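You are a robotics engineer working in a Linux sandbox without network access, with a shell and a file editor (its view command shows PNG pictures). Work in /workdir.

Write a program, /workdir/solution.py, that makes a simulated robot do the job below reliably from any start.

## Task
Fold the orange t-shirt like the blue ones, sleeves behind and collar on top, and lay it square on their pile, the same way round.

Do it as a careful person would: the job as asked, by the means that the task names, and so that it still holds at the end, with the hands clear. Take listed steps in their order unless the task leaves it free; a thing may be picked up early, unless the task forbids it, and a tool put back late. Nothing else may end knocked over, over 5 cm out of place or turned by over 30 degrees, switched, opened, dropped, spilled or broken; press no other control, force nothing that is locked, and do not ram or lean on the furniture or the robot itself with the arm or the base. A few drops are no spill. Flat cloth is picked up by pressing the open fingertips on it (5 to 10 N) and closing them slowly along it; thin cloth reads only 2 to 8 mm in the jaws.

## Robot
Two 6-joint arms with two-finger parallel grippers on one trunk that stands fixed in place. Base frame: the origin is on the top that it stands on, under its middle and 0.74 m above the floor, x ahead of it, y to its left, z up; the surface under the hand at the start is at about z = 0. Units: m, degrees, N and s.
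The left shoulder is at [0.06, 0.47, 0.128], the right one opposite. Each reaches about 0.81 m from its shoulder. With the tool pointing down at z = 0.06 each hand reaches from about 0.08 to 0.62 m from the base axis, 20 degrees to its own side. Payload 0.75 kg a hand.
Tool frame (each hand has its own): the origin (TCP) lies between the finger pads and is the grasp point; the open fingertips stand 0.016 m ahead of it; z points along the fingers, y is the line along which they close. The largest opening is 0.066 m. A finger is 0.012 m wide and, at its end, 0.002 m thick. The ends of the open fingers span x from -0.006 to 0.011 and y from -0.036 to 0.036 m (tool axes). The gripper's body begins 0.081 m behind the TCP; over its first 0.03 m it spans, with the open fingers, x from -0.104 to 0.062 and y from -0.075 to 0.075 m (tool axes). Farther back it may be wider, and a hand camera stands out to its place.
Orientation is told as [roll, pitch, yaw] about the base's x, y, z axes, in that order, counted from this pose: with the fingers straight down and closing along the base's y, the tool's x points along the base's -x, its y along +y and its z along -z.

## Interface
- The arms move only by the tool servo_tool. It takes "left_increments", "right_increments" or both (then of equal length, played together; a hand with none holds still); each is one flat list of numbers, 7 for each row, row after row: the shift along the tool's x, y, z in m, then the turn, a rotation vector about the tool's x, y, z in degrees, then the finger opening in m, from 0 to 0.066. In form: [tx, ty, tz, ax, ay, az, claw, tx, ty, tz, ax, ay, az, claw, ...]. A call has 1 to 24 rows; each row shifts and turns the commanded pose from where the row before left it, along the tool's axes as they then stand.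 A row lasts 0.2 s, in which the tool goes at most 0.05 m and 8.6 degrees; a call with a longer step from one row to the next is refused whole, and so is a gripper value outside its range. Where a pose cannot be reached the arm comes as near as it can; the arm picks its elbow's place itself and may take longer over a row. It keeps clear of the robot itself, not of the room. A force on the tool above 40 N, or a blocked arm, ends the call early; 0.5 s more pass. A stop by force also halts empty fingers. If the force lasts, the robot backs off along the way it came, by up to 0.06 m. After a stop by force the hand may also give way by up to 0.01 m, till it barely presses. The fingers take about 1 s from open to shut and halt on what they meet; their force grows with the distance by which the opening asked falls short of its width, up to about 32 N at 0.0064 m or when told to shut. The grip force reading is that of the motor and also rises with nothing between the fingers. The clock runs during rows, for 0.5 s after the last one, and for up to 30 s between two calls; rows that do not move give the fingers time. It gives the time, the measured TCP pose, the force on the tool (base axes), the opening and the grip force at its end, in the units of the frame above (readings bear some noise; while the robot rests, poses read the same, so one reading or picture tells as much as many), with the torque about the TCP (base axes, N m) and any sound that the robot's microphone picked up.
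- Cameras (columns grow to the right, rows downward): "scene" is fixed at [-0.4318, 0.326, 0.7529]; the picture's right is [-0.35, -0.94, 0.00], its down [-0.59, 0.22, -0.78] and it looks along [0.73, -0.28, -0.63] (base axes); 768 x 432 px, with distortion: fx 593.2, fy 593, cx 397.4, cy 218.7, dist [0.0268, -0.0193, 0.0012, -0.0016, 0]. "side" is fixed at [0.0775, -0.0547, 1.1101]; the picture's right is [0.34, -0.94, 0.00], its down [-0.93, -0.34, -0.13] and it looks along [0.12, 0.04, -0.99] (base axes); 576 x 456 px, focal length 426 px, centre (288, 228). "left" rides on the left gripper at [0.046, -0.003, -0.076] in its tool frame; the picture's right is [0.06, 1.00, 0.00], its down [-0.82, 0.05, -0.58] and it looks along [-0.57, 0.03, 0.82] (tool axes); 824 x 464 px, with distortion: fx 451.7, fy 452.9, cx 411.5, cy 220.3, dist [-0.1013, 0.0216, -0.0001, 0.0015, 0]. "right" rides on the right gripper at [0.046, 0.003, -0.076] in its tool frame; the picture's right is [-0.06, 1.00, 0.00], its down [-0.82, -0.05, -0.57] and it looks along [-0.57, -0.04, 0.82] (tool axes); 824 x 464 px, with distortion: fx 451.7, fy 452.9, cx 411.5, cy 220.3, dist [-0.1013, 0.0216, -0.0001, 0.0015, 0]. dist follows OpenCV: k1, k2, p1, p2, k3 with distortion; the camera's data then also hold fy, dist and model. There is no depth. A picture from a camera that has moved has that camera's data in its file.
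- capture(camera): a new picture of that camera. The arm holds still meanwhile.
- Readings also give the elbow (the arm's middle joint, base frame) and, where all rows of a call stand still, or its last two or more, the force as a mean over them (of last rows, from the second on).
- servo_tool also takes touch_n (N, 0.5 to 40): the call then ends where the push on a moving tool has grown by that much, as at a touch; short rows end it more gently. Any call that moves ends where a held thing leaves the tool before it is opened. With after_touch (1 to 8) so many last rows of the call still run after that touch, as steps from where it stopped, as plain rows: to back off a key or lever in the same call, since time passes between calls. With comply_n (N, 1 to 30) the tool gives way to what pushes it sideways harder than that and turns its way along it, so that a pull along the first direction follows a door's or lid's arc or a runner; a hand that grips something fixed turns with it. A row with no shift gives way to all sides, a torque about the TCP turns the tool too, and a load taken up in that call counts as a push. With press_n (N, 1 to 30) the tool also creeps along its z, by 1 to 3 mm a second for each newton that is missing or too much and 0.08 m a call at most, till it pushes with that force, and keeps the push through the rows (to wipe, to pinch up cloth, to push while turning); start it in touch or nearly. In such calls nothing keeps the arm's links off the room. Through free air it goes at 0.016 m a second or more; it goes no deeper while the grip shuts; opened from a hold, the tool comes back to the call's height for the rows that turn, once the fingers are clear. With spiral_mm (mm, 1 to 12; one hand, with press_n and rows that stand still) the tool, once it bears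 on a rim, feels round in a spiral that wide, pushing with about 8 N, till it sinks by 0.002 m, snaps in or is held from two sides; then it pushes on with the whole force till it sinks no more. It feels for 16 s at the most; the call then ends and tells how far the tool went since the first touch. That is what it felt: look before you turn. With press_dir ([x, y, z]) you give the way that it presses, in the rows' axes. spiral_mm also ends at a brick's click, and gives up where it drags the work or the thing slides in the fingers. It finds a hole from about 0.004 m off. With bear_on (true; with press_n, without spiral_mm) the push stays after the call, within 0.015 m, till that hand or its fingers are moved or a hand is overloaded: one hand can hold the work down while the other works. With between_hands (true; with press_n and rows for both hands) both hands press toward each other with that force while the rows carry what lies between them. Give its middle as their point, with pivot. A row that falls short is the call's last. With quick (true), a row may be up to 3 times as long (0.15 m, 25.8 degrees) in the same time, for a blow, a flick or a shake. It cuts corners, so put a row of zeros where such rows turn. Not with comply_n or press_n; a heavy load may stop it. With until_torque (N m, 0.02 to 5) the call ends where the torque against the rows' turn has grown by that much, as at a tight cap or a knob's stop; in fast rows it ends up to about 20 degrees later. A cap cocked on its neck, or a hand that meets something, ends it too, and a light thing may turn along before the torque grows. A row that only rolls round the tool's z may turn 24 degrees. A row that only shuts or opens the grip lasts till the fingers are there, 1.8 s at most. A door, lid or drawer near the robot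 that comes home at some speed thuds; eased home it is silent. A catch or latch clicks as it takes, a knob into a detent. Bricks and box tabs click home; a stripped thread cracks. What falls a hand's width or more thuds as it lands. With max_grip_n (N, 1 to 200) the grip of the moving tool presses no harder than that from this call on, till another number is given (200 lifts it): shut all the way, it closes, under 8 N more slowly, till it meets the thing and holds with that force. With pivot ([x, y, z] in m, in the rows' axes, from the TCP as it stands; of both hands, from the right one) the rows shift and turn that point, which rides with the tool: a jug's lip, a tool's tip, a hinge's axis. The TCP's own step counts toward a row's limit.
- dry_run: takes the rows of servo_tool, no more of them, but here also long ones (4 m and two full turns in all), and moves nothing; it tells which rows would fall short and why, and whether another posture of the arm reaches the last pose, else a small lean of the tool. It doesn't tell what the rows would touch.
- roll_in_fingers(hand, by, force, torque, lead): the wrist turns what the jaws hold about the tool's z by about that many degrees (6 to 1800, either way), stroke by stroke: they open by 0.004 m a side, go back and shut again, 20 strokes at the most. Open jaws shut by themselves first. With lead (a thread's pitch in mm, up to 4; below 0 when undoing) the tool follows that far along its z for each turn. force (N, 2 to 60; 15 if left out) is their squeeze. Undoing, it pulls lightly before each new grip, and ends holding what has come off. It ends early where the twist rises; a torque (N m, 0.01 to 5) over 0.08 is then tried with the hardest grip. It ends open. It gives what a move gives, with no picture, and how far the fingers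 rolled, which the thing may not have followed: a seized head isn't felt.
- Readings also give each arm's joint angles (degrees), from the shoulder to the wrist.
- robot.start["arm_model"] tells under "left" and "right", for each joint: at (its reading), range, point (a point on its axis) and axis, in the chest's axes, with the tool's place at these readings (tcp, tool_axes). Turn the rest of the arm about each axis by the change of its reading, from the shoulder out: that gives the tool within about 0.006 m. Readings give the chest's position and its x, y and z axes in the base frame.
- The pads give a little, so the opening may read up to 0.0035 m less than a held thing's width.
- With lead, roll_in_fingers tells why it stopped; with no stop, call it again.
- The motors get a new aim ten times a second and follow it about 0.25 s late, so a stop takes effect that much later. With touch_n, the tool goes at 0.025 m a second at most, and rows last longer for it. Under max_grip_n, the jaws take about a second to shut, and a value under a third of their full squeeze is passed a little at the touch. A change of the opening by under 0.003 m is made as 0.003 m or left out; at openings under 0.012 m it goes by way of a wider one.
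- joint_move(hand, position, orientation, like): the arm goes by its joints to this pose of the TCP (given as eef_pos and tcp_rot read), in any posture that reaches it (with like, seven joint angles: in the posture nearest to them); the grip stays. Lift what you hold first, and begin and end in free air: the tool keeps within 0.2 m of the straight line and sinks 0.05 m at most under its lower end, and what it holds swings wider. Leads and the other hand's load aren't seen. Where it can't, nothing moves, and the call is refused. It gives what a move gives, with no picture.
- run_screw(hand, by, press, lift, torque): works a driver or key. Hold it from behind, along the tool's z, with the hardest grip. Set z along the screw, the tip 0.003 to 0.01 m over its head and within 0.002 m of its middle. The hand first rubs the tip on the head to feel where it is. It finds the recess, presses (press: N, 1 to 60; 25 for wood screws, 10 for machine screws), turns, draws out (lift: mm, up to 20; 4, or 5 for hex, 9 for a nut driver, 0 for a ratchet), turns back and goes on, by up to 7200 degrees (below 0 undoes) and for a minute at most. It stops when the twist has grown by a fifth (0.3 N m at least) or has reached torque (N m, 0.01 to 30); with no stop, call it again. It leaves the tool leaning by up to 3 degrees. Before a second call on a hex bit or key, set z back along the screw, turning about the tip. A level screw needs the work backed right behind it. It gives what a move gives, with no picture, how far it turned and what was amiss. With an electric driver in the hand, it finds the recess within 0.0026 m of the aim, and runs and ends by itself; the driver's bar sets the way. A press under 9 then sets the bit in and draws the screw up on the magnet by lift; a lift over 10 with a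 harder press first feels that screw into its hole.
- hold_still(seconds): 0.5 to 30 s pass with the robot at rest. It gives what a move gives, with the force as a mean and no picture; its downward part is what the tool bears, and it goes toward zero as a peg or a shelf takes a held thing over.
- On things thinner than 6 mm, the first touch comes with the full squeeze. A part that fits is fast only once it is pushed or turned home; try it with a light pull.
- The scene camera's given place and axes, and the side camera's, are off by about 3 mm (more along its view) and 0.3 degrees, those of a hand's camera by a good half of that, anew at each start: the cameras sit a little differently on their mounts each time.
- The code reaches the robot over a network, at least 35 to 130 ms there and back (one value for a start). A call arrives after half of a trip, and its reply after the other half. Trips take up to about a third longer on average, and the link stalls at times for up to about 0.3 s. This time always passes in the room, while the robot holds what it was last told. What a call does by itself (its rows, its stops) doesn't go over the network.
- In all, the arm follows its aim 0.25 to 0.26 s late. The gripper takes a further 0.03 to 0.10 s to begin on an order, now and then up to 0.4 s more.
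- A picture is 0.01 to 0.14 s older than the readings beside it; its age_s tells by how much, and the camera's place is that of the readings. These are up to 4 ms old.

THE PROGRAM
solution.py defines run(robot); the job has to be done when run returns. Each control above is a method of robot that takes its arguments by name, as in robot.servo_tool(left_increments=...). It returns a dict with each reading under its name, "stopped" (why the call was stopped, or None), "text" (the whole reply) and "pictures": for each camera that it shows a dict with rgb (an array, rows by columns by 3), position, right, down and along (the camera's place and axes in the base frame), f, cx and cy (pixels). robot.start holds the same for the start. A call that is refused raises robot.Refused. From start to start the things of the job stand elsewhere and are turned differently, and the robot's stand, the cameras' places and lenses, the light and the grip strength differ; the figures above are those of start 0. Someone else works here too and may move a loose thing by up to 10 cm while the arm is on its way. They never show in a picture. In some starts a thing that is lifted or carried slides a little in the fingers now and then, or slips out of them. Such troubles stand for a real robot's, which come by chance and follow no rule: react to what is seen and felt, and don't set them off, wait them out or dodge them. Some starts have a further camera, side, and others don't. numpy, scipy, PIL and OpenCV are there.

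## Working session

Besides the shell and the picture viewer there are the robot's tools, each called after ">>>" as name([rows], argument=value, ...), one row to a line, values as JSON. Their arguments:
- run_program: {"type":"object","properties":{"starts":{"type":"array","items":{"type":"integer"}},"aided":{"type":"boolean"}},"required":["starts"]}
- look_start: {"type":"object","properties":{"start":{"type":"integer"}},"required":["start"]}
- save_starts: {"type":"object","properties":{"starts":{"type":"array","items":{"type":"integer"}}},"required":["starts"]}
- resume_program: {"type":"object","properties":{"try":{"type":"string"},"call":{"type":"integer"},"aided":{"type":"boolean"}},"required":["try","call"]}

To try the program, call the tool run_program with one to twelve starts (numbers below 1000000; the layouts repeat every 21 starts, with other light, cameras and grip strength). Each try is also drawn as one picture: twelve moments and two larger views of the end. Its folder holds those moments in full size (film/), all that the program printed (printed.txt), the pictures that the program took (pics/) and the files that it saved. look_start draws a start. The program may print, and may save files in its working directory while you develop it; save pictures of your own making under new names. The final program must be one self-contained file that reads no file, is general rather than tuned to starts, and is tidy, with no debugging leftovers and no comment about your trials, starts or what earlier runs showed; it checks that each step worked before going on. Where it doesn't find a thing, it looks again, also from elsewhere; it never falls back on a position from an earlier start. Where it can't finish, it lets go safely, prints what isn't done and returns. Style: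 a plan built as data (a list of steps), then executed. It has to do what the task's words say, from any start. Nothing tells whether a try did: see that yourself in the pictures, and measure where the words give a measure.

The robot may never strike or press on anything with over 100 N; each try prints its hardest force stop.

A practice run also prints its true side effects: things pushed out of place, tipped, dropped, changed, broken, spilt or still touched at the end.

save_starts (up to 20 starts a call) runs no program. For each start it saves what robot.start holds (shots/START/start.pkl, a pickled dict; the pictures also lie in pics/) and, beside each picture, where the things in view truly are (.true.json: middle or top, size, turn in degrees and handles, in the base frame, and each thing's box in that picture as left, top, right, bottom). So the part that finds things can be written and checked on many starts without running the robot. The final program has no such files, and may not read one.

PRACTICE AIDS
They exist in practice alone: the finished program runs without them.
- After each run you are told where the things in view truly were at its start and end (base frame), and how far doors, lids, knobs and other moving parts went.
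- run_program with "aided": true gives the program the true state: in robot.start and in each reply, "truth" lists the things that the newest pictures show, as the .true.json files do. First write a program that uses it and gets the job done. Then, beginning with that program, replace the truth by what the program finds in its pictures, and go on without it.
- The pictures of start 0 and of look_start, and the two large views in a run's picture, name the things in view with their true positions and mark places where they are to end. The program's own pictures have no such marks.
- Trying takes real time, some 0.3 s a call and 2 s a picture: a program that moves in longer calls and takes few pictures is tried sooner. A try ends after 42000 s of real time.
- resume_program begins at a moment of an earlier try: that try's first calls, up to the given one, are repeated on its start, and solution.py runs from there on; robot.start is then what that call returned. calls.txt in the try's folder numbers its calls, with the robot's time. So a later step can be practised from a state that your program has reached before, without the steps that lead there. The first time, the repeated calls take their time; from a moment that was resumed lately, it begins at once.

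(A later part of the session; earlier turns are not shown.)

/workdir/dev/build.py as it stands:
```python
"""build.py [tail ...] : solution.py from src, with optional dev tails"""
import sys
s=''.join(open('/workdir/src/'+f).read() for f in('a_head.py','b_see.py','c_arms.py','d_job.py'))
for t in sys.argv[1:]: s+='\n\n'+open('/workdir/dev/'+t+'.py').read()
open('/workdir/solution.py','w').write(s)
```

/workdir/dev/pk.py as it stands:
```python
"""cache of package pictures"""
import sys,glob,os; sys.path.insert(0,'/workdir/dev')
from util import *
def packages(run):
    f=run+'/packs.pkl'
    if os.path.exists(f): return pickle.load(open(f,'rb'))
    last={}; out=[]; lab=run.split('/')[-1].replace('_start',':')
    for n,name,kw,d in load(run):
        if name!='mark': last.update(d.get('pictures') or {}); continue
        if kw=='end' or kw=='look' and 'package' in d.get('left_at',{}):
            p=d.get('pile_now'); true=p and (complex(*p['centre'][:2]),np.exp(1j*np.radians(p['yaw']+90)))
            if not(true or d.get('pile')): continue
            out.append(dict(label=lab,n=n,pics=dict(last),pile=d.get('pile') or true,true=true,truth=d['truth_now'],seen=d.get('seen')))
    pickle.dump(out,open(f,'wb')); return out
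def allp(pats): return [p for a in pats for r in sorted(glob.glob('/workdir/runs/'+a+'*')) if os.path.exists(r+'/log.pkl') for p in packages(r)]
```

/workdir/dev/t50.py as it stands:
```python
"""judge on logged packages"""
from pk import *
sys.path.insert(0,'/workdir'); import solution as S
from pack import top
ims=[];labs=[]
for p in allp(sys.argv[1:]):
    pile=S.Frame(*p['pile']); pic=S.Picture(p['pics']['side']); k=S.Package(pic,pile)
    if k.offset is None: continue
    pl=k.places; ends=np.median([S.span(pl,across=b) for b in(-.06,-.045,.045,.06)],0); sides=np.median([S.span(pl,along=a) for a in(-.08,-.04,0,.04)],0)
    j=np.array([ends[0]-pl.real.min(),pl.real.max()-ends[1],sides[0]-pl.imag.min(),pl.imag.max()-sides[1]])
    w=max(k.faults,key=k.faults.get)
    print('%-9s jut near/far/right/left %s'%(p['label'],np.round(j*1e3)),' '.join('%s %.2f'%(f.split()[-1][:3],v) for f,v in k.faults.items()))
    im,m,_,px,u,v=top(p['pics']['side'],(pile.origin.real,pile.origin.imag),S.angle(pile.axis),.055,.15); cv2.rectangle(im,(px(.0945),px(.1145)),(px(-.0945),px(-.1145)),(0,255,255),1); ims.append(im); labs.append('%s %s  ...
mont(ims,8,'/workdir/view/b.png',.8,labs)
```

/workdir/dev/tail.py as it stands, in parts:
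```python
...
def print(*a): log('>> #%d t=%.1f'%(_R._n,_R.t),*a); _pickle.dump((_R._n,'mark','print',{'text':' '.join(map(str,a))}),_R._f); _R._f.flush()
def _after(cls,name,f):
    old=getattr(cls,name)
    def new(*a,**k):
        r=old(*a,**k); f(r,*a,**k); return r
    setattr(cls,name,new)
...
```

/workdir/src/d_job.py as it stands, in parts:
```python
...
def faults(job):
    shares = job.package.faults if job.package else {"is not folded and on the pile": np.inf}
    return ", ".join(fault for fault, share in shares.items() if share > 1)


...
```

View /workdir/runs/079_start4215/film.png

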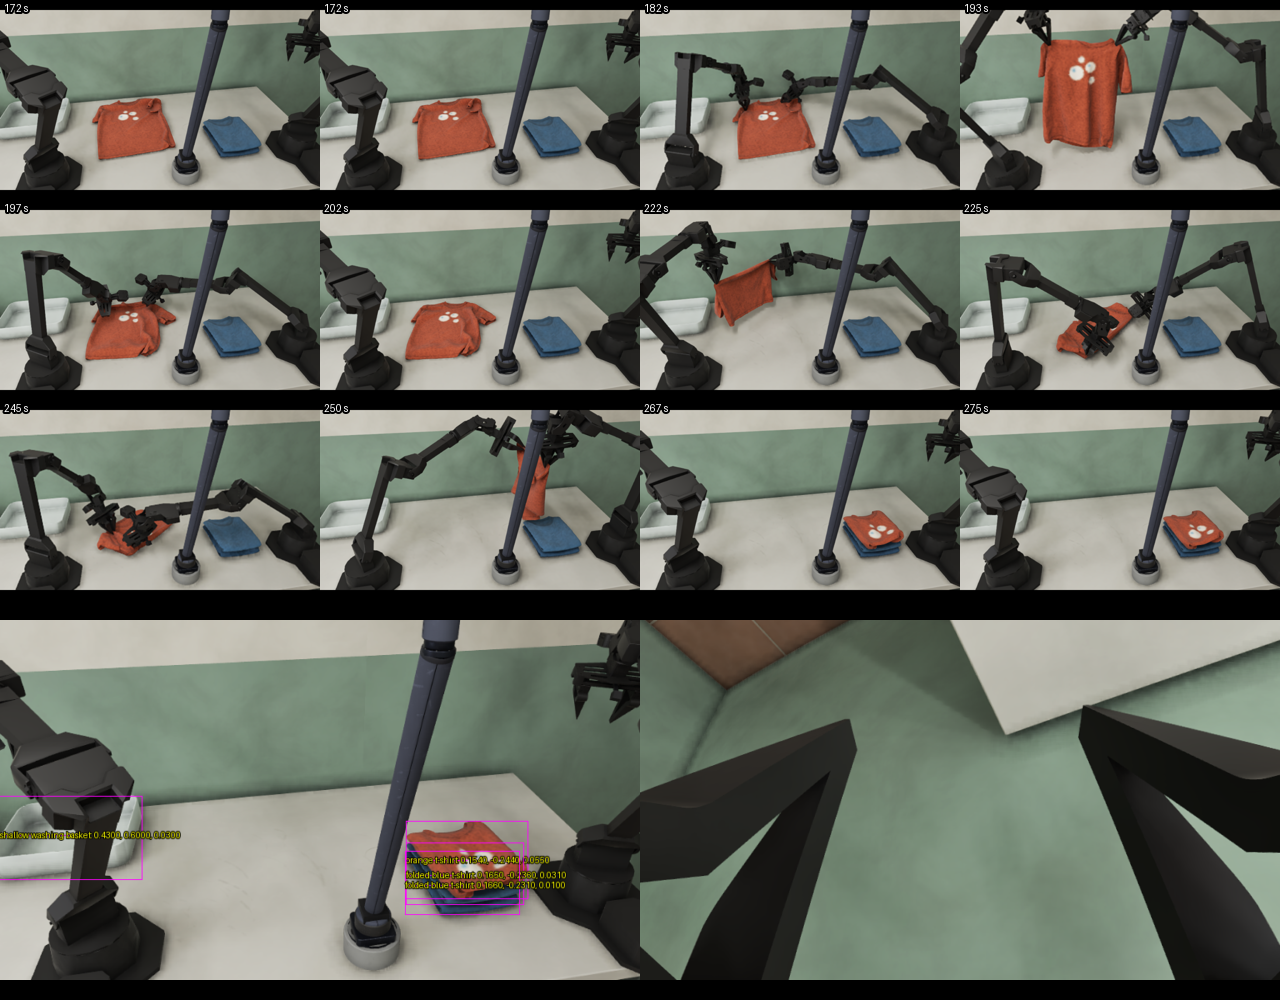

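```bash
cd /workdir; ls runs/079_start4215; cat dev/sum.sh; cut -c1-200 runs/079_start4215/log.txt | tail -30; cp solution.py /tmp/sol_rb.py; python3 dev/build.py; cd dev; python3 t50.py 079 2>&1 | tail
```

```text
calls.txt
film
film.png
log.pkl
log.txt
pics
printed.txt
solution.py
for r in $(ls -d /workdir/runs/$1_start* | sort -t t -k3 -n); do echo -n "== ${r##*start}: "; grep -E '^>>|!!|REFUSED|FAULTS|Error' $r/log.txt | sed -E 's/^>> #[0-9]+ t=[0-9.]+ //; s/draw the shirt out/D/; s/open it by its ends/E/; s/lay it across by (one side|a shoulder)/S/; s/turn the sleeve off the chest/V/; s/open it by hem and sleeve/C/; s/spread it face up/P/; s/turn it over/F/; s/fold the hem behind/H/; s/lay it on the pile.*/Z/; s/take it back off the pile/U/; s/Not done.*/NOT/; s/The shirt lies.*/DONE/; s/  !! (#[0-9]+) dry_run: (.)[a-z]+ hand[^(]*\(row [0-9, ]+: the arm (would meet the |is )?([a-z]+).*/(dry \2 \4)/' | cut -c1-110 | tr '\n' ' '; grep ' look ' $r/log.txt | tail -1 | cut -d' ' -f2,3; done
    shift (-4+4j) agree 0.97
    shift (-4-2j) agree 0.92
#34 t=211.5 real=386 grips 
    press #34 t=211.5 left [0.341 0.332 0.002] [  0.   0. -73.] err [ 2.  2. 10.] F [0.5, 1.7, 12.2] op 0.0329 0.6
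    press #34 t=211.5 right [0.297 0.066 0.   ] [ 6.  1. 14.] err [ 1.  0. 11.] F [4.0, 10.6, 10.3] op 0.0329 0.0
    hold #37 t=221.9 left [0.302 0.374 0.247] [ -1.   0. -25.] err [-1.  0. -3.] F [-3.0, 3.4, -7.2] op 0.0031 7.0
    hold #37 t=221.9 right [0.507 0.168 0.243] [79. -0. 87.] err [-7.  6. -7.] F [-14.7, -18.2, -3.0] op 0.0043 4.7
#38 t=221.9 real=552 hang 
    hold #39 t=225.3 left [0.131 0.202 0.019] [-14.  21.  31.] err [5. 5. 2.] F [1.9, 6.9, 0.3] op 0.0031 6.4
    hold #39 t=225.3 right [ 0.333 -0.012  0.014] [37. -9. 78.] err [-4.  1. -3.] F [3.9, 11.1, -4.2] op 0.0028 31.7
#40 t=225.3 real=602 hang 
#45 t=230.4 real=632 look 
    pile (0.165-0.235j) 4.4 True 
>> #45 t=230.4 lay it on the pile with the sleeves behind
    shift 0j agree 0.98
    shift (-6+2j) agree 0.93
#55 t=239.8 real=695 grips 
    press #55 t=239.8 left [0.268 0.26  0.003] [ -1. -19.  86.] err [ 1. -0. 10.] F [0.8, 1.6, 18.0] op 0.0499 1.6
    press #55 t=239.8 right [0.163 0.182 0.01 ] [ 23. -17. -36.] err [ 4.  1. 16.] F [0.5, 3.2, 9.9] op 0.0515 0.3
    hold #58 t=250.2 left [ 0.276 -0.135  0.351] [ 55. -19.  82.] err [-9. -2.  1.] F [0.7, -5.7, 6.7] op 0.0056 22.7
    hold #58 t=250.2 right [ 0.141 -0.153  0.35 ] [ 10. -26. -65.] err [6. 4. 0.] F [3.0, 8.3, 5.0] op 0.0065 10.6
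#59 t=250.2 real=910 hang 
    hold #61 t=256.6 left [ 0.205 -0.161  0.061] [ 23. -25.  76.] err [-21.  -3.  -2.] F [-9.9, 14.2, -0.3] op 0.0047 19.8
    hold #61 t=256.6 right [ 0.063 -0.173  0.067] [-10. -28. -89.] err [ 4. -5.  3.] F [4.0, -8.3, 0.1] op 0.0065 10.5
#62 t=256.6 real=1045 hang 
    view (0.098-0.346j) ()
#70 t=274.8 real=1191 look 
    FAULTS (-1-7j) pile's 0.34 size 0.21 out 0.36 square 0.46 middle 0.17 print 0.32 smooth 0.69 pile 0.00
    pile (0.165-0.235j) 4.4 True 
>> #70 t=274.8 The shirt lies folded on the pile.
079:4215  jut near/far/right/left [3. 5. 5. 6.] pil 0.39 siz 0.21 out 0.36 squ 0.51 mid 0.09 pri 0.28 smo 0.65 pil 0.00
```

```bash
cd /workdir; cat dev/short.py dev/noside.py dev/build.py; cat dev/logwrap.py | head -80; ls dev | tail -30
```

```text
MOST_STEPS, STEPS_TO_REDO = 36, 4
NOSIDE=(4203,4210)
if START_NO in NOSIDE:
    _after(Job,'__init__',lambda r,job,robot:setattr(job,'cameras',['scene']))
    _l=Job.look_at_shirt
    def _ls(job,*a): _R.capture(camera='side'); _l(job,*a)
    Job.look_at_shirt=_ls
"""build.py [tail ...] : solution.py from src, with optional dev tails"""
import sys
s=''.join(open('/workdir/src/'+f).read() for f in('a_head.py','b_see.py','c_arms.py','d_job.py'))
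for t in sys.argv[1:]: s+='\n\n'+open('/workdir/dev/'+t+'.py').read()
open('/workdir/solution.py','w').write(s)
import pickle as _pickle, time as _time, os as _os
_LOG=open('log.txt','w'); _T0=_time.time()
START_NO=int(_os.getcwd().split('start')[-1].split('_')[0]) if 'start' in _os.getcwd() else 0
def log(*a): print(*a,file=_LOG,flush=True)
class Logged:
    """development only: records each call and reply"""
    STD=('time:','left_','right_','chest','left joints','right joints','stops so far')
    def __init__(s,r): s._r=r; s.start=r.start; s.Refused=r.Refused; s._n=0; s._f=open('log.pkl','wb'); s.truth=None; s.t=0; s._w('start',{},r.start)
    def _w(s,name,kw,rep):
        d={k:v for k,v in rep.items() if k!='pictures'}
        if rep.get('pictures'):
            import cv2
            d['pictures']={c:{k:(v if k!='rgb' else cv2.imencode('.png',v)[1]) for k,v in p.items()} for c,p in rep['pictures'].items()}
        for o in rep.get('truth') or []:
            if 'orange' in o['name']: s.truth=o
            if 'blue' in o['name'] and o['centre'][2]>.02: s.pile=o
        s.t=rep.get('time',s.t)
        _pickle.dump((s._n,name,kw,d),s._f); s._f.flush()
    def mark(s,tag,**kw):
        _pickle.dump((s._n,'mark',tag,dict(kw,truth_now=s.truth)),s._f); s._f.flush()
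        o=s.truth
        log('#%d t=%.1f real=%.0f'%(s._n,s.t,_time.time()-_T0),tag,('hem %s slv %s neck %s open %s'%(o['own_corners'][:2],o['own_corners'][2:],o['neck'],o['lies_open'])) if o else '')
    def __getattr__(s,name):
        f=getattr(s._r,name)
        def g(**kw):
            try: rep=f(**kw)
            except s.Refused as e:
                log('  #%d %s REFUSED %s'%(s._n+1,name,e)); raise
            s._n+=1; s._w(name,kw,rep)
            ex=[l for l in rep['text'].split('\n') if not l.startswith(s.STD)]
            if ex and name!='capture': log('  !! #%d %s: %s'%(s._n,name,' | '.join(ex)))
            return rep
        return g
t46.py
t47.py
t48.py
t49.py
t5.py
t50.py
t51.py
t52.py
t6.py
t7.py
t8.py
t9.py
tail.py
util.py
vb.py
vs.py
vv.py
vz.py
zb.py
zc.py
zh.py
zhang.py
zlog.py
zoom.py
zp.py
zq.py
zr.py
zs.sh
zt.py
zv.py
```

```bash
cd /workdir; cat dev/tail.py | cut -c1-200
```

```text
# ---- development logging
exec(r'''
import pickle as _pickle, time as _time, os as _os
np.set_printoptions(precision=3,suppress=True,linewidth=200); cv2.setNumThreads(1)
_LOG=open('log.txt','w'); _T0=_time.time()
START_NO=int(_os.getcwd().split('start')[-1].split('_')[0]) if 'start' in _os.getcwd() else 0
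def log(*a):
    _LOG.write(' '.join(map(str,a))+'\n'); _LOG.flush()
class Logged:
    STD=('time:','left_','right_','chest','left joints','right joints','stops so far')
    def __init__(s,r): s._r=r; s.start=r.start; s.Refused=r.Refused; s._n=0; s._f=open('log.pkl','wb'); s.truth=None; s.pile=None; s.t=0; s._w('start',{},r.start)
    def _w(s,name,kw,rep):
        d={k:v for k,v in rep.items() if k!='pictures'}
        if rep.get('pictures'): d['pictures']={c:{k:(v if k!='rgb' else cv2.imencode('.jpg',v,[1,95])[1]) for k,v in p.items()} for c,p in rep['pictures'].items()}
        for o in rep.get('truth') or []:
            if 'orange' in o['name']: s.truth=o
            if 'blue' in o['name'] and o['centre'][2]>.02: s.pile=o
        s.t=rep.get('time',s.t)
        _pickle.dump((s._n,name,kw,d),s._f); s._f.flush()
    def mark(s,tag,**kw):
        _pickle.dump((s._n,'mark',tag,dict(kw,truth_now=s.truth,pile_now=s.pile)),s._f); s._f.flush()
        o=s.truth
        log('#%d t=%.1f real=%.0f'%(s._n,s.t,_time.time()-_T0),tag,('top %s open %s'%(o.get('top_z'),o['lies_open'])) if o else '')
    def __getattr__(s,name):
        f=getattr(s._r,name)
        def g(**kw):
            try: rep=f(**kw)
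            except s.Refused as e:
                log('  #%d %s REFUSED %s'%(s._n+1,name,e)); raise
            s._n+=1; s._w(name,kw,rep)
            ex=[l for l in rep['text'].split('\n') if not l.startswith(s.STD) and 'every row is in reach' not in l]
            if ex and name!='capture': log('  !! #%d %s: %s'%(s._n,name,' | '.join(ex)[:330]))
            return rep
        return g
def print(*a): log('>> #%d t=%.1f'%(_R._n,_R.t),*a); _pickle.dump((_R._n,'mark','print',{'text':' '.join(map(str,a))}),_R._f); _R._f.flush()
def _after(cls,name,f):
    old=getattr(cls,name)
    def new(*a,**k):
        r=old(*a,**k); f(r,*a,**k); return r
    setattr(cls,name,new)
def _show(arms,tag,hands=HANDS):
    for h in hands:
        m=arms.measured(h); L=arms.reading
        log('    %s #%d t=%.1f'%(tag,_R._n,L['time']),h,m[:3],np.round(m[3:6]),'err',np.round((m-arms.sent[h])[:3]*1000),'F',L[h+'_wrist_force'],'op',L[h+'_opening'],L[h+'_gripper_force'])
def _looked(r,job):
    _R.mark('look',seen=np.round(job.shirt.seen*100).astype(np.int8),pile=tuple(job.pile),left_at=dict(job.left_at))
    t=_R.pile; e=''
    if t: T=Frame(below(t['centre']),heading(t['yaw']+90)); e='err %s %.1f'%(np.round(T.own(job.pile.origin)*1000),angle(job.pile.axis/T.axis))
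    if job.package: log('    FAULTS',job.package.offset and np.round(job.package.offset*1000),' '.join('%s %.2f'%(k.split()[-1][:6],v) for k,v in job.package.faults.items()))
    log('    pile',np.round(job.pile.origin,3),round(angle(job.pile.axis),1),job.pile_from_above,e)
_after(Job,'look',_looked)
_after(Job,'survey_pile',lambda r,job:log('    surveyed',np.round(job.pile.origin,3),round(angle(job.pile.axis),1),_R.pile and (_R.pile['centre'],_R.pile['yaw']+90)))
_after(Picture,"shift_of",lambda r,*a:log("    shift",np.round(r[0]*1000),"agree %.2f"%r[1]))
_after(Arms,'view',lambda r,arms,place,*a:log('    view',np.round(place,3),a))
_after(Arms,"press",lambda r,arms,grips,force:(_R.mark('grips',grips={h:tuple(g) for h,g in grips.items()}),_show(arms,'press',grips)))
def _gone(r,hold,*a,**k):
    _show(hold.arms,'hold'); _R.capture(camera='scene'); _R.mark('hang')
_after(Hold,'go',_gone)
_check=Arms.check_hold
def _checked(arms,hands):
    if not all(arms.holds(h) for h in hands): _show(arms,'lost',hands)
    _check(arms,hands)
Arms.check_hold=_checked
_run=run
def run(robot):
    global _R
    _R=Logged(robot)
    try: _run(_R)
    except Exception:
        import traceback; log(traceback.format_exc()); raise
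''')
```

```bash
cd /workdir; cat > dev/short.py <<'E'
class _Cut(BaseException): pass
def _cut(r,job):
    if _time.time()-_T0>4.0*3600 and not (job.package and max(job.package.faults.values())<=1): raise _Cut
_after(Job,'look',_cut)
_run2=run
def run(robot):
    try: _run2(robot)
    except _Cut: print('Not done: cut off')
E
sed -i 's/NOSIDE=.*/NOSIDE=(6302,6312,6318)/' dev/noside.py
python3 dev/build.py tail short noside && python3 dev/fake2.py | grep -E '>>|Error|Trace' | head -20; rm -rf src_080; cp -r src src_080
```

```text
>> #5 t=1.3 draw the shirt out
>> #19 t=20.5 open it by its ends
>> #37 t=37.5 lay it across by a shoulder
>> #55 t=55.9 turn it over
>> #76 t=81.1 open it by hem and sleeve
>> #94 t=98.9 draw the shirt out
>> #108 t=117.3 draw the shirt out
>> #127 t=139.9 draw the shirt out
>> #146 t=162.5 draw the shirt out
>> #165 t=185.1 draw the shirt out
>> #184 t=207.7 draw the shirt out
>> #203 t=230.3 open it by its ends
>> #203 t=230.3   the place to pinch is out of reach
>> #203 t=230.3 draw the shirt out
>> #222 t=252.9 open it by its ends
>> #222 t=252.9   the place to pinch is out of reach
>> #222 t=252.9 draw the shirt out
>> #241 t=275.5 open it by its ends
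>> #241 t=275.5   the place to pinch is out of reach
>> #241 t=275.5 draw the shirt out
```

>>> run_program(starts=[6321,6301,6302,6304,6305,6307,6308,6312,6317,6318,6319,6320])

```text
start 6321: the program ran to its end; ended at 221 s after 170 calls; force stops 0; side effects: none; picture: runs/080_start6321/film.png
truly, at the start (base frame, m): orange t-shirt middle [0.158, 0.187, 0.028], its own corners (two of the hem, then the upper outer ends) [[0.125, 0.147, 0.002], [0.131, 0.208, 0.002], [0.089, 0.219, 0.01], [0.189, 0.125, 0.001]], the middle of its top edge [0.211, 0.22, 0.016], 20% lying open; folded blue t-shirt middle [0.259, -0.218, 0.031], turned -107.0 degrees; folded blue t-shirt middle [0.258, -0.214, 0.01], turned -109.0 degrees; shallow washing basket middle [0.48, 0.65, 0.03], turned -90.0 degrees
truly, at the end (base frame, m): orange t-shirt middle [0.246, -0.214, 0.055], its own corners (two of the hem, then the upper outer ends) [[0.332, -0.197, 0.043], [0.329, -0.249, 0.051], [0.28, -0.187, 0.043], [0.25, -0.2, 0.058]], the middle of its top edge [0.363, -0.251, 0.046], 29% lying open; shallow washing basket middle [0.48, 0.65, 0.03], turned -90.0 degrees; folded blue t-shirt middle [0.259, -0.218, 0.031], turned -107.0 degrees; folded blue t-shirt middle [0.258, -0.214, 0.01], turned -109.0 degrees

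start 6301: the program ran to its end; ended at 576 s after 393 calls; force stops 0; side effects: none; picture: runs/080_start6301/film.png
truly, at the start (base frame, m): orange t-shirt middle [0.12, 0.149, 0.028], its own corners (two of the hem, then the upper outer ends) [[0.072, 0.13, 0.002], [0.106, 0.181, 0.002], [0.073, 0.21, 0.01], [0.118, 0.08, 0.001]], the middle of its top edge [0.182, 0.154, 0.016], 20% lying open; shallow washing basket middle [0.43, 0.6, 0.03], turned -90.0 degrees; folded blue t-shirt middle [0.073, -0.228, 0.031], turned -75.0 degrees
truly, at the end (base frame, m): orange t-shirt middle [0.066, -0.228, 0.054], its own corners (two of the hem, then the upper outer ends) [[0.126, -0.177, 0.057], [0.134, -0.189, 0.056], [0.125, -0.19, 0.042], [0.091, -0.262, 0.053]], the middle of its top edge [0.183, -0.203, 0.051], 28% lying open; shallow washing basket middle [0.43, 0.6, 0.03], turned -90.0 degrees

start 6302: the program ran to its end; ended at 1008 s after 714 calls; force stops 0; side effects: none; picture: runs/080_start6302/film.png
truly, at the start (base frame, m): orange t-shirt middle [0.147, 0.06, 0.028], its own corners (two of the hem, then the upper outer ends) [[0.117, 0.018, 0.002], [0.117, 0.08, 0.002], [0.075, 0.087, 0.01], [0.182, 0.001, 0.001]], the middle of its top edge [0.196, 0.098, 0.015], 20% lying open; shallow washing basket middle [0.43, 0.6, 0.03], turned -90.0 degrees; folded blue t-shirt middle [0.207, -0.188, 0.031], turned -96.0 degrees; folded blue t-shirt middle [0.206, -0.19, 0.01], turned -99.0 degrees
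truly, at the end (base frame, m): orange t-shirt middle [0.186, -0.191, 0.054], its own corners (two of the hem, then the upper outer ends) [[0.274, -0.154, 0.043], [0.255, -0.191, 0.048], [0.213, -0.141, 0.042], [0.214, -0.222, 0.052]], the middle of its top edge [0.304, -0.227, 0.043], 29% lying open; shallow washing basket middle [0.43, 0.6, 0.03], turned -90.0 degrees

start 6304: the program ran to its end; ended at 316 s after 207 calls; force stops 0; side effects: none; picture: runs/080_start6304/film.png
truly, at the start (base frame, m): orange t-shirt middle [0.069, 0.162, 0.028], its own corners (two of the hem, then the upper outer ends) [[0.037, 0.122, 0.002], [0.041, 0.184, 0.002], [-0.001, 0.193, 0.01], [0.102, 0.102, 0.001]], the middle of its top edge [0.121, 0.197, 0.015], 20% lying open; folded blue t-shirt middle [0.099, -0.216, 0.031], turned -107.0 degrees; folded blue t-shirt middle [0.097, -0.212, 0.01], turned -109.0 degrees
truly, at the end (base frame, m): orange t-shirt middle [0.087, -0.203, 0.054], its own corners (two of the hem, then the upper outer ends) [[0.178, -0.195, 0.043], [0.157, -0.215, 0.051], [0.124, -0.16, 0.042], [0.095, -0.242, 0.055]], the middle of its top edge [0.198, -0.251, 0.044], 28% lying open; shallow washing basket middle [0.43, 0.65, 0.03], turned -90.0 degrees

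start 6305: the program ran to its end; ended at 425 s after 306 calls; force stops 0; side effects: none; picture: runs/080_start6305/film.png
truly, at the start (base frame, m): orange t-shirt middle [0.237, 0.173, 0.028], its own corners (two of the hem, then the upper outer ends) [[0.193, 0.146, 0.002], [0.218, 0.202, 0.002], [0.182, 0.226, 0.01], [0.246, 0.104, 0.001]], the middle of its top edge [0.298, 0.187, 0.016], 20% lying open; folded blue t-shirt middle [0.24, -0.265, 0.031], turned -90.0 degrees; folded blue t-shirt middle [0.239, -0.263, 0.01], turned -92.0 degrees; shallow washing basket middle [0.48, 0.65, 0.03], turned -90.0 degrees
truly, at the end (base frame, m): orange t-shirt middle [0.223, -0.259, 0.057], its own corners (two of the hem, then the upper outer ends) [[0.3, -0.218, 0.046], [0.286, -0.264, 0.047], [0.263, -0.209, 0.043], [0.227, -0.272, 0.053]], the middle of its top edge [0.336, -0.272, 0.049], 28% lying open; shallow washing basket middle [0.48, 0.65, 0.03], turned -90.0 degrees; folded blue t-shirt middle [0.241, -0.265, 0.031], turned -89.0 degrees; folded blue t-shirt middle [0.239, -0.263, 0.01], turned -92.0 degrees

start 6307: the program ran to its end; ended at 236 s after 180 calls; force stops 0; side effects: none; picture: runs/080_start6307/film.png
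truly, at the start (base frame, m): orange t-shirt middle [0.158, 0.177, 0.028], its own corners (two of the hem, then the upper outer ends) [[0.121, 0.141, 0.002], [0.133, 0.201, 0.002], [0.092, 0.215, 0.01], [0.183, 0.112, 0.001]], the middle of its top edge [0.214, 0.205, 0.015], 20% lying open; folded blue t-shirt middle [0.24, -0.138, 0.031], turned -64.0 degrees; folded blue t-shirt middle [0.237, -0.138, 0.01], turned -66.0 degrees; shallow washing basket middle [0.48, 0.65, 0.03], turned -90.0 degrees
truly, at the end (base frame, m): orange t-shirt middle [0.207, -0.146, 0.055], its own corners (two of the hem, then the upper outer ends) [[0.305, -0.086, 0.046], [0.273, -0.135, 0.043], [0.183, -0.099, 0.042], [0.251, -0.145, 0.056]], the middle of its top edge [0.314, -0.137, 0.046], 27% lying open; shallow washing basket middle [0.48, 0.65, 0.03], turned -90.0 degrees

start 6308: the program ran to its end; ended at 357 s after 259 calls; force stops 0; side effects: none; picture: runs/080_start6308/film.png
truly, at the start (base frame, m): orange t-shirt middle [0.148, 0.184, 0.028], its own corners (two of the hem, then the upper outer ends) [[0.115, 0.145, 0.002], [0.121, 0.206, 0.002], [0.079, 0.217, 0.01], [0.178, 0.121, 0.001]], the middle of its top edge [0.201, 0.217, 0.016], 20% lying open; folded blue t-shirt middle [0.199, -0.216, 0.031], turned -62.0 degrees; folded blue t-shirt middle [0.196, -0.217, 0.01], turned -65.0 degrees
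truly, at the end (base frame, m): orange t-shirt middle [0.172, -0.22, 0.056], its own corners (two of the hem, then the upper outer ends) [[0.211, -0.166, 0.064], [0.237, -0.183, 0.053], [0.192, -0.14, 0.043], [0.213, -0.244, 0.056]], the middle of its top edge [0.285, -0.184, 0.05], 27% lying open; shallow washing basket middle [0.48, 0.65, 0.03], turned -90.0 degrees; folded blue t-shirt middle [0.199, -0.216, 0.031], turned -62.0 degrees

start 6312: the program ran to its end; ended at 1531 s after 1077 calls; force stops 0; side effects: none; picture: runs/080_start6312/film.png
truly, at the start (base frame, m): orange t-shirt middle [0.187, 0.094, 0.028], its own corners (two of the hem, then the upper outer ends) [[0.145, 0.065, 0.002], [0.167, 0.123, 0.002], [0.129, 0.144, 0.01], [0.2, 0.027, 0.001]], the middle of its top edge [0.247, 0.113, 0.015], 20% lying open; shallow washing basket middle [0.43, 0.6, 0.03], turned -90.0 degrees; folded blue t-shirt middle [0.071, -0.226, 0.031], turned -111.0 degrees
truly, at the end (base frame, m): orange t-shirt middle [0.259, 0.084, 0.012], its own corners (two of the hem, then the upper outer ends) [[0.172, -0.009, 0.023], [0.082, 0.151, 0.04], [0.278, -0.009, 0.01], [0.408, 0.099, 0.018]], the middle of its top edge [0.361, -0.017, 0.002], 43% lying open; shallow washing basket middle [0.43, 0.6, 0.03], turned -90.0 degrees

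start 6317: the program ran to its end; ended at 345 s after 272 calls; force stops 0; side effects: none; picture: runs/080_start6317/film.png
truly, at the start (base frame, m): orange t-shirt middle [0.182, 0.132, 0.028], its own corners (two of the hem, then the upper outer ends) [[0.144, 0.097, 0.002], [0.157, 0.157, 0.002], [0.117, 0.172, 0.01], [0.205, 0.067, 0.001]], the middle of its top edge [0.238, 0.159, 0.016], 20% lying open; shallow washing basket middle [0.43, 0.6, 0.03], turned -90.0 degrees; folded blue t-shirt middle [0.108, -0.205, 0.031], turned -82.0 degrees; folded blue t-shirt middle [0.108, -0.197, 0.01], turned -85.0 degrees
truly, at the end (base frame, m): orange t-shirt middle [0.099, -0.209, 0.054], its own corners (two of the hem, then the upper outer ends) [[0.162, -0.189, 0.049], [0.178, -0.236, 0.046], [0.13, -0.171, 0.043], [0.114, -0.248, 0.052]], the middle of its top edge [0.223, -0.194, 0.043], 29% lying open; shallow washing basket middle [0.43, 0.6, 0.03], turned -90.0 degrees

start 6318: the program ran to its end; ended at 616 s after 436 calls; force stops 0; side effects: none; picture: runs/080_start6318/film.png
truly, at the start (base frame, m): orange t-shirt middle [0.245, 0.071, 0.028], its own corners (two of the hem, then the upper outer ends) [[0.212, 0.032, 0.002], [0.218, 0.093, 0.002], [0.176, 0.104, 0.01], [0.276, 0.01, 0.001]], the middle of its top edge [0.298, 0.105, 0.016], 20% lying open; folded blue t-shirt middle [0.22, -0.255, 0.031], turned -105.0 degrees; folded blue t-shirt middle [0.219, -0.252, 0.01], turned -108.0 degrees; shallow washing basket middle [0.48, 0.55, 0.03], turned -90.0 degrees
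truly, at the end (base frame, m): orange t-shirt middle [0.196, -0.248, 0.058], its own corners (two of the hem, then the upper outer ends) [[0.296, -0.243, 0.043], [0.272, -0.267, 0.05], [0.242, -0.249, 0.043], [0.197, -0.269, 0.061]], the middle of its top edge [0.299, -0.287, 0.049], 27% lying open; shallow washing basket middle [0.48, 0.55, 0.03], turned -90.0 degrees; folded blue t-shirt middle [0.22, -0.255, 0.031], turned -105.0 degrees; folded blue t-shirt middle [0.219, -0.252, 0.01], turned -108.0 degrees

start 6319: the program ran to its end; ended at 1193 s after 831 calls; force stops 0; side effects: none; picture: runs/080_start6319/film.png
truly, at the start (base frame, m): orange t-shirt middle [0.213, 0.08, 0.028], its own corners (two of the hem, then the upper outer ends) [[0.17, 0.053, 0.002], [0.194, 0.11, 0.002], [0.157, 0.133, 0.01], [0.224, 0.012, 0.001]], the middle of its top edge [0.274, 0.096, 0.016], 20% lying open; folded blue t-shirt middle [0.266, -0.271, 0.031], turned -73.0 degrees; folded blue t-shirt middle [0.264, -0.264, 0.01], turned -76.0 degrees; shallow washing basket middle [0.48, 0.55, 0.03], turned -90.0 degrees
truly, at the end (base frame, m): orange t-shirt middle [0.289, 0.159, 0.007], its own corners (two of the hem, then the upper outer ends) [[0.237, 0.336, 0.002], [0.446, 0.091, 0.002], [0.475, 0.013, 0.004], [0.182, 0.303, 0.001]], the middle of its top edge [0.375, 0.241, 0.002], 55% lying open; shallow washing basket middle [0.48, 0.55, 0.03], turned -90.0 degrees; folded blue t-shirt middle [0.266, -0.271, 0.031], turned -73.0 degrees; folded blue t-shirt middle [0.264, -0.264, 0.01], turned -76.0 degrees

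start 6320: the program ran to its end; ended at 274 s after 187 calls; force stops 0; side effects: none; picture: runs/080_start6320/film.png
truly, at the start (base frame, m): orange t-shirt middle [0.228, 0.053, 0.028], its own corners (two of the hem, then the upper outer ends) [[0.183, 0.027, 0.002], [0.21, 0.083, 0.002], [0.174, 0.107, 0.01], [0.236, -0.016, 0.001]], the middle of its top edge [0.289, 0.066, 0.015], 20% lying open; folded blue t-shirt middle [0.222, -0.246, 0.031], turned -81.0 degrees; folded blue t-shirt middle [0.222, -0.237, 0.01], turned -84.0 degrees; shallow washing basket middle [0.48, 0.55, 0.03], turned -90.0 degrees
truly, at the end (base frame, m): orange t-shirt middle [0.204, -0.253, 0.055], its own corners (two of the hem, then the upper outer ends) [[0.27, -0.208, 0.054], [0.282, -0.259, 0.051], [0.265, -0.201, 0.046], [0.209, -0.275, 0.055]], the middle of its top edge [0.325, -0.248, 0.043], 30% lying open; shallow washing basket middle [0.48, 0.55, 0.03], turned -90.0 degrees; folded blue t-shirt middle [0.222, -0.246, 0.031], turned -81.0 degrees; folded blue t-shirt middle [0.222, -0.237, 0.01], turned -84.0 degrees
```

```bash
cd /workdir; cd dev; bash sum.sh 080
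```

```text
== 6301: D D D D E S C D E S P H Z     FAULTS (1+17j) pile's 0.75 size 0.96 out 1.21 square 0.57 middle 0.00 print 0.02 smooth 0.84 pile 0.00   the shirt sticks out U P P H Z     FAULTS (3-0j) pile's 0.34 size 0.54 out 0.47 square 0.51 middle 0.26 print -0.26 smooth 0.74 pile 0.00 DONE t=575.6 real=9663
== 6302: D E C S P P H P   !! #203 servo_tool: stopped in row 5 (left hand): the held thing left the tool; the commanded pose is now th   stopped in row 5 (left hand): the held thing left the tool; the commanded pose is now the measured one D E D D D E D E S C S F P H Z     FAULTS (-3-3j) pile's 0.43 size 0.21 out 0.82 square 0.61 middle 0.00 print -0.12 smooth 1.03 pile 0.00   the shirt is not smooth U P H Z     FAULTS (-4+1j) pile's 0.25 size 0.46 out 0.53 square 0.24 middle 0.70 print -0.61 smooth 0.61 pile 0.00 DONE t=1008.0 real=11105
== 6304: D E C S P P P H Z   !! #171 servo_tool: right hand out of reach, approached as far as the arm can: row 14 (row 14: the arm would     FAULTS (3-0j) pile's 0.16 size 0.38 out 0.36 square 0.36 middle 0.35 print -0.90 smooth 0.55 pile 0.00 DONE t=316.0 real=6080
== 6305: D E S P P H Z     FAULTS (2-0j) pile's 0.75 size 0.71 out 0.55 square 0.75 middle 0.17 print 0.35 smooth 1.15 pile 0.00   the shirt is not smooth U P H Z     FAULTS (-2-2j) pile's 0.48 size 0.46 out 0.47 square 0.64 middle 0.00 print 1.54 smooth 0.83 pile 0.00   the shirt has a fold across its print U P H Z     FAULTS -1j pile's 0.39 size 0.71 out 0.64 square 0.56 middle 0.35 print -0.49 smooth 0.92 pile 0.00 DONE t=424.5 real=8686
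== 6307: D E C   !! #52 servo_tool: stopped in row 1 (left hand): the held thing left the tool; the commanded pose is now the   stopped in row 1 (left hand): the held thing left the tool; the commanded pose is now the measured one C S P P H Z     FAULTS (-6-12j) pile's 0.57 size 0.38 out 0.76 square 0.94 middle 0.35 print 0.65 smooth 0.74 pile 0.00 DONE t=235.9 real=5228
== 6308: D E S F C S F P P P H Z     FAULTS (-14+4j) pile's 0.89 size 0.46 out 0.93 square 0.85 middle 0.87 print 0.21 smooth 0.90 pile 0.00 DONE t=357.2 real=6959
== 6312: D E C S P P H Z   !! #187 servo_tool: right hand out of reach, approached as far as the arm can: row 13 (row 13: the arm would   a place was out of reach Z   !! #197 servo_tool: right hand out of reach, approached as far as the arm can: row 15 (row 15: the arm would     FAULTS (-5+8j) pile's 0.57 size 1.46 out 1.06 square 0.51 middle 1.13 print 0.04 smooth 0.63 pile 0.00   the shirt differs from the pile in size, sticks out, has its collar off the middle U P H Z   !! #328 servo_tool: right hand out of reach, approached as far as the arm can: row 15 (row 15: the arm would     FAULTS (3-2j) pile's 0.25 size 0.88 out 1.12 square 0.52 middle 0.43 print -0.41 smooth 0.76 pile 0.00   the shirt sticks out U P P H Z   !! #468 servo_tool: right hand out of reach, approached as far as the arm can: row 13 (row 13: the arm would   a place was out of reach Z   !! #478 servo_tool: right hand out of reach, approached as far as the arm can: row 13 (row 13: the arm would   a place was out of reach Z   !! #488 servo_tool: right hand out of reach, approached as far as the arm can: row 13 (row 13: the arm would   a place was out of reach P   !! #509 servo_tool: stopped in row 1 (left hand): the held thing left the tool; the commanded pose is now th   stopped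 in row 1 (left hand): the held thing left the tool; the commanded pose is now the measured one P P H D E C S P H Z   !! #752 servo_tool: right hand out of reach, approached as far as the arm can: row 13 (row 13: the arm would   a place was out of reach Z   !! #762 servo_tool: right hand out of reach, approached as far as the arm can: row 15 (row 15: the arm would     FAULTS (-2+1j) pile's 0.43 size 0.79 out 1.00 square 0.63 middle 2.17 print -0.68 smooth 0.74 pile 0.00   the shirt sticks out, has its collar off the middle U P P P P H Z   !! #964 servo_tool: right hand out of reach, approached as far as the arm can: row 13 (row 13: the arm would   a place was out of reach Z   !! #974 servo_tool: right hand out of reach, approached as far as the arm can: row 13 (row 13: the arm would   a place was out of reach Z   !! #984 servo_tool: right hand out of reach, approached as far as the arm can: row 13 (row 13: the arm would   a place was out of reach P C S (dry l other) NOT t=1531.2 real=14456
== 6317: D E C S P P H Z     FAULTS (1+3j) pile's 0.39 size 0.21 out 0.59 square 0.42 middle 1.22 print -0.18 smooth 0.62 pile 0.00   the shirt has its collar off the middle U P P H Z     FAULTS (3+2j) pile's 0.20 size 0.54 out 0.45 square 0.46 middle 0.52 print -0.05 smooth 0.64 pile 0.00 DONE t=345.1 real=7227
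== 6318: D E S D E D D E S F S   the place to pinch is out of reach D E S S P H Z     FAULTS (-11-2j) pile's 0.66 size 0.21 out 0.64 square 0.41 middle 0.26 print -1.03 smooth 0.47 pile 0.00 DONE t=615.7 real=9165
== 6319: D E S F C D E S C S F F C D D E C S P P H Z     FAULTS (-12+1j) pile's 0.93 size 0.29 out 0.74 square 0.57 middle 0.96 print 0.80 smooth 1.01 pile 0.00   the shirt is not smooth U P H Z     FAULTS (-5-1j) pile's 0.61 size 0.21 out 0.76 square 0.94 middle 0.09 print -0.82 smooth 1.12 pile 0.00   the shirt is not smooth U P P P H Z     FAULTS (4-2j) pile's 0.30 size 0.46 out 0.94 square 0.96 middle 0.35 print -0.39 smooth 1.59 pile 0.00   the shirt is not smooth U P P S P H NOT t=1192.7 real=14546
== 6320: D D E S F P H Z     FAULTS (-4+1j) pile's 0.43 size 0.96 out 0.74 square 0.44 middle 0.26 print -0.74 smooth 0.60 pile 0.00 DONE t=273.5 real=5281
== 6321: D E C S P P H Z     FAULTS (4+5j) pile's 0.20 size 0.46 out 0.71 square 0.52 middle 0.26 print -0.09 smooth 0.54 pile 0.00 DONE t=220.9 real=4646
```

>>> look_start(start=6300)

```text
time: 0.0
left_eef_pos: [0.3336, 0.3518, 0.2774]
left_tcp_rot: [0.4, 1.0, -0.1]
left_wrist_force: [1.1, -0.3, -0.5]
left_wrist_torque: [-0.03, -0.01, 0.0]
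left_opening: 0.066
left_gripper_force: 0.1
left_joint angles: [23.3, -10.3, 0.0, 92.0, 0.1, 99.4, 23.2]
left_elbow: [0.0648, 0.4679, 0.4341]
right_eef_pos: [0.3947, -0.4696, 0.202]
right_tcp_rot: [-0.1, 1.1, 0.4]
right_wrist_force: [-0.1, -0.2, -0.2]
right_wrist_torque: [0.05, -0.01, 0.01]
right_opening: 0.066
right_gripper_force: 0.2
right_joint angles: [0.1, -3.7, 0.0, 99.3, -0.1, 85.6, -0.3]
right_elbow: [0.1, -0.4701, 0.4309]
chest position: [0.0, 0.0001, 0.1279]
chest axes: [[1.0, 0.0, 0.0], [0.0, 1.0, 0.0], [0.0, 0.0, 1.0]]
pictures: runs/081_start6300/pics/000_scene.png, runs/081_start6300/pics/000_right.png, runs/081_start6300/pics/000_left.png, runs/081_start6300/pics/000_side.png
```

```bash
cd /workdir; python3 dev/build.py; cd dev; cat t50.py | head -40; python3 t50.py 080 2>&1 | tail -30
```

```text
"""judge on logged packages"""
from pk import *
sys.path.insert(0,'/workdir'); import solution as S
from pack import top
ims=[];labs=[]
for p in allp(sys.argv[1:]):
    pile=S.Frame(*p['pile']); pic=S.Picture(p['pics']['side']); k=S.Package(pic,pile)
    if k.offset is None: continue
    pl=k.places; ends=np.median([S.span(pl,across=b) for b in(-.06,-.045,.045,.06)],0); sides=np.median([S.span(pl,along=a) for a in(-.08,-.04,0,.04)],0)
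    j=np.array([ends[0]-pl.real.min(),pl.real.max()-ends[1],sides[0]-pl.imag.min(),pl.imag.max()-sides[1]])
    w=max(k.faults,key=k.faults.get)
    print('%-9s jut near/far/right/left %s'%(p['label'],np.round(j*1e3)),' '.join('%s %.2f'%(f.split()[-1][:3],v) for f,v in k.faults.items()))
    im,m,_,px,u,v=top(p['pics']['side'],(pile.origin.real,pile.origin.imag),S.angle(pile.axis),.055,.15); cv2.rectangle(im,(px(.0945),px(.1145)),(px(-.0945),px(-.1145)),(0,255,255),1); ims.append(im); labs.append('%s %s %.2f'%(p['label'][1:],w.split()[-1][:3],k.faults[w]))
mont(ims,8,'/workdir/view/b.png',.8,labs)
080:6301  jut near/far/right/left [ 3.  8. 10.  9.] pil 0.75 siz 1.04 out 1.21 squ 0.57 mid 0.00 pri 0.02 smo 0.83 pil 0.00
080:6301  jut near/far/right/left [4. 8. 3. 2.] pil 0.34 siz 0.54 out 0.47 squ 0.51 mid 0.26 pri -0.27 smo 0.73 pil 0.00
080:6302  jut near/far/right/left [6. 7. 2. 3.] pil 0.57 siz 0.12 out 0.41 squ 0.77 mid 1.04 pri 1.29 smo 1.10 pil 0.00
080:6302  jut near/far/right/left [ 9. 10.  4.  5.] pil 0.84 siz 0.63 out 1.12 squ 0.56 mid 1.30 pri 0.00 smo 0.70 pil 0.00
080:6304  jut near/far/right/left [2. 6. 2. 4.] pil 0.57 siz 0.13 out 0.55 squ 0.75 mid 0.26 pri -0.05 smo 0.74 pil 0.00
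080:6305  jut near/far/right/left [7. 5. 6. 3.] pil 0.80 siz 0.71 out 0.55 squ 0.77 mid 0.17 pri 0.27 smo 1.04 pil 0.00
080:6305  jut near/far/right/left [7. 8. 3. 4.] pil 0.48 siz 0.46 out 0.47 squ 0.64 mid 0.09 pri 1.53 smo 0.79 pil 0.00
080:6305  jut near/far/right/left [7. 6. 4. 5.] pil 0.43 siz 0.71 out 0.64 squ 0.54 mid 0.43 pri -0.59 smo 0.85 pil 0.00
080:6307  jut near/far/right/left [13.  6.  3. 13.] pil 0.61 siz 0.38 out 0.76 squ 0.94 mid 0.35 pri 0.51 smo 0.72 pil 0.00
080:6308  jut near/far/right/left [ 8. 12.  3.  3.] pil 0.93 siz 0.46 out 0.93 squ 0.86 mid 0.87 pri 0.10 smo 0.84 pil 0.00
080:6312  jut near/far/right/left [ 4. 12.  1.  6.] pil 0.48 siz 1.04 out 0.71 squ 0.29 mid 0.78 pri 0.35 smo 0.76 pil 0.00
080:6312  jut near/far/right/left [ 4. 14.  2. 14.] pil 0.39 siz 0.38 out 0.82 squ 0.51 mid 0.52 pri 0.48 smo 0.92 pil 0.00
080:6312  jut near/far/right/left [ 6.  8.  3. 13.] pil 0.75 siz 0.38 out 0.76 squ 0.89 mid 0.26 pri 0.26 smo 0.74 pil 0.00
080:6317  jut near/far/right/left [ 2. 10. 10.  1.] pil 0.39 siz 0.21 out 0.59 squ 0.42 mid 1.04 pri -0.27 smo 0.60 pil 0.00
080:6317  jut near/far/right/left [3. 6. 5. 3.] pil 0.20 siz 0.63 out 0.45 squ 0.51 mid 0.61 pri -0.06 smo 0.64 pil 0.00
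080:6318  jut near/far/right/left [0. 5. 2. 4.] pil 0.61 siz 0.54 out 0.64 squ 0.49 mid 0.52 pri -0.27 smo 0.58 pil 0.01
080:6319  jut near/far/right/left [16. 11.  5.  4.] pil 1.07 siz 0.21 out 0.94 squ 1.01 mid 0.70 pri 0.74 smo 1.15 pil 0.00
080:6319  jut near/far/right/left [9. 7. 8. 4.] pil 0.52 siz 0.12 out 0.53 squ 0.96 mid 0.26 pri -0.46 smo 1.20 pil 0.00
080:6319  jut near/far/right/left [ 7. 19. 20.  7.] pil 0.61 siz 0.54 out 1.18 squ 1.01 mid 0.61 pri -0.16 smo 1.23 pil 0.00
080:6321  jut near/far/right/left [ 5. 13.  3.  1.] pil 0.20 siz 0.46 out 0.76 squ 0.52 mid 0.26 pri -0.15 smo 0.50 pil 0.00
```

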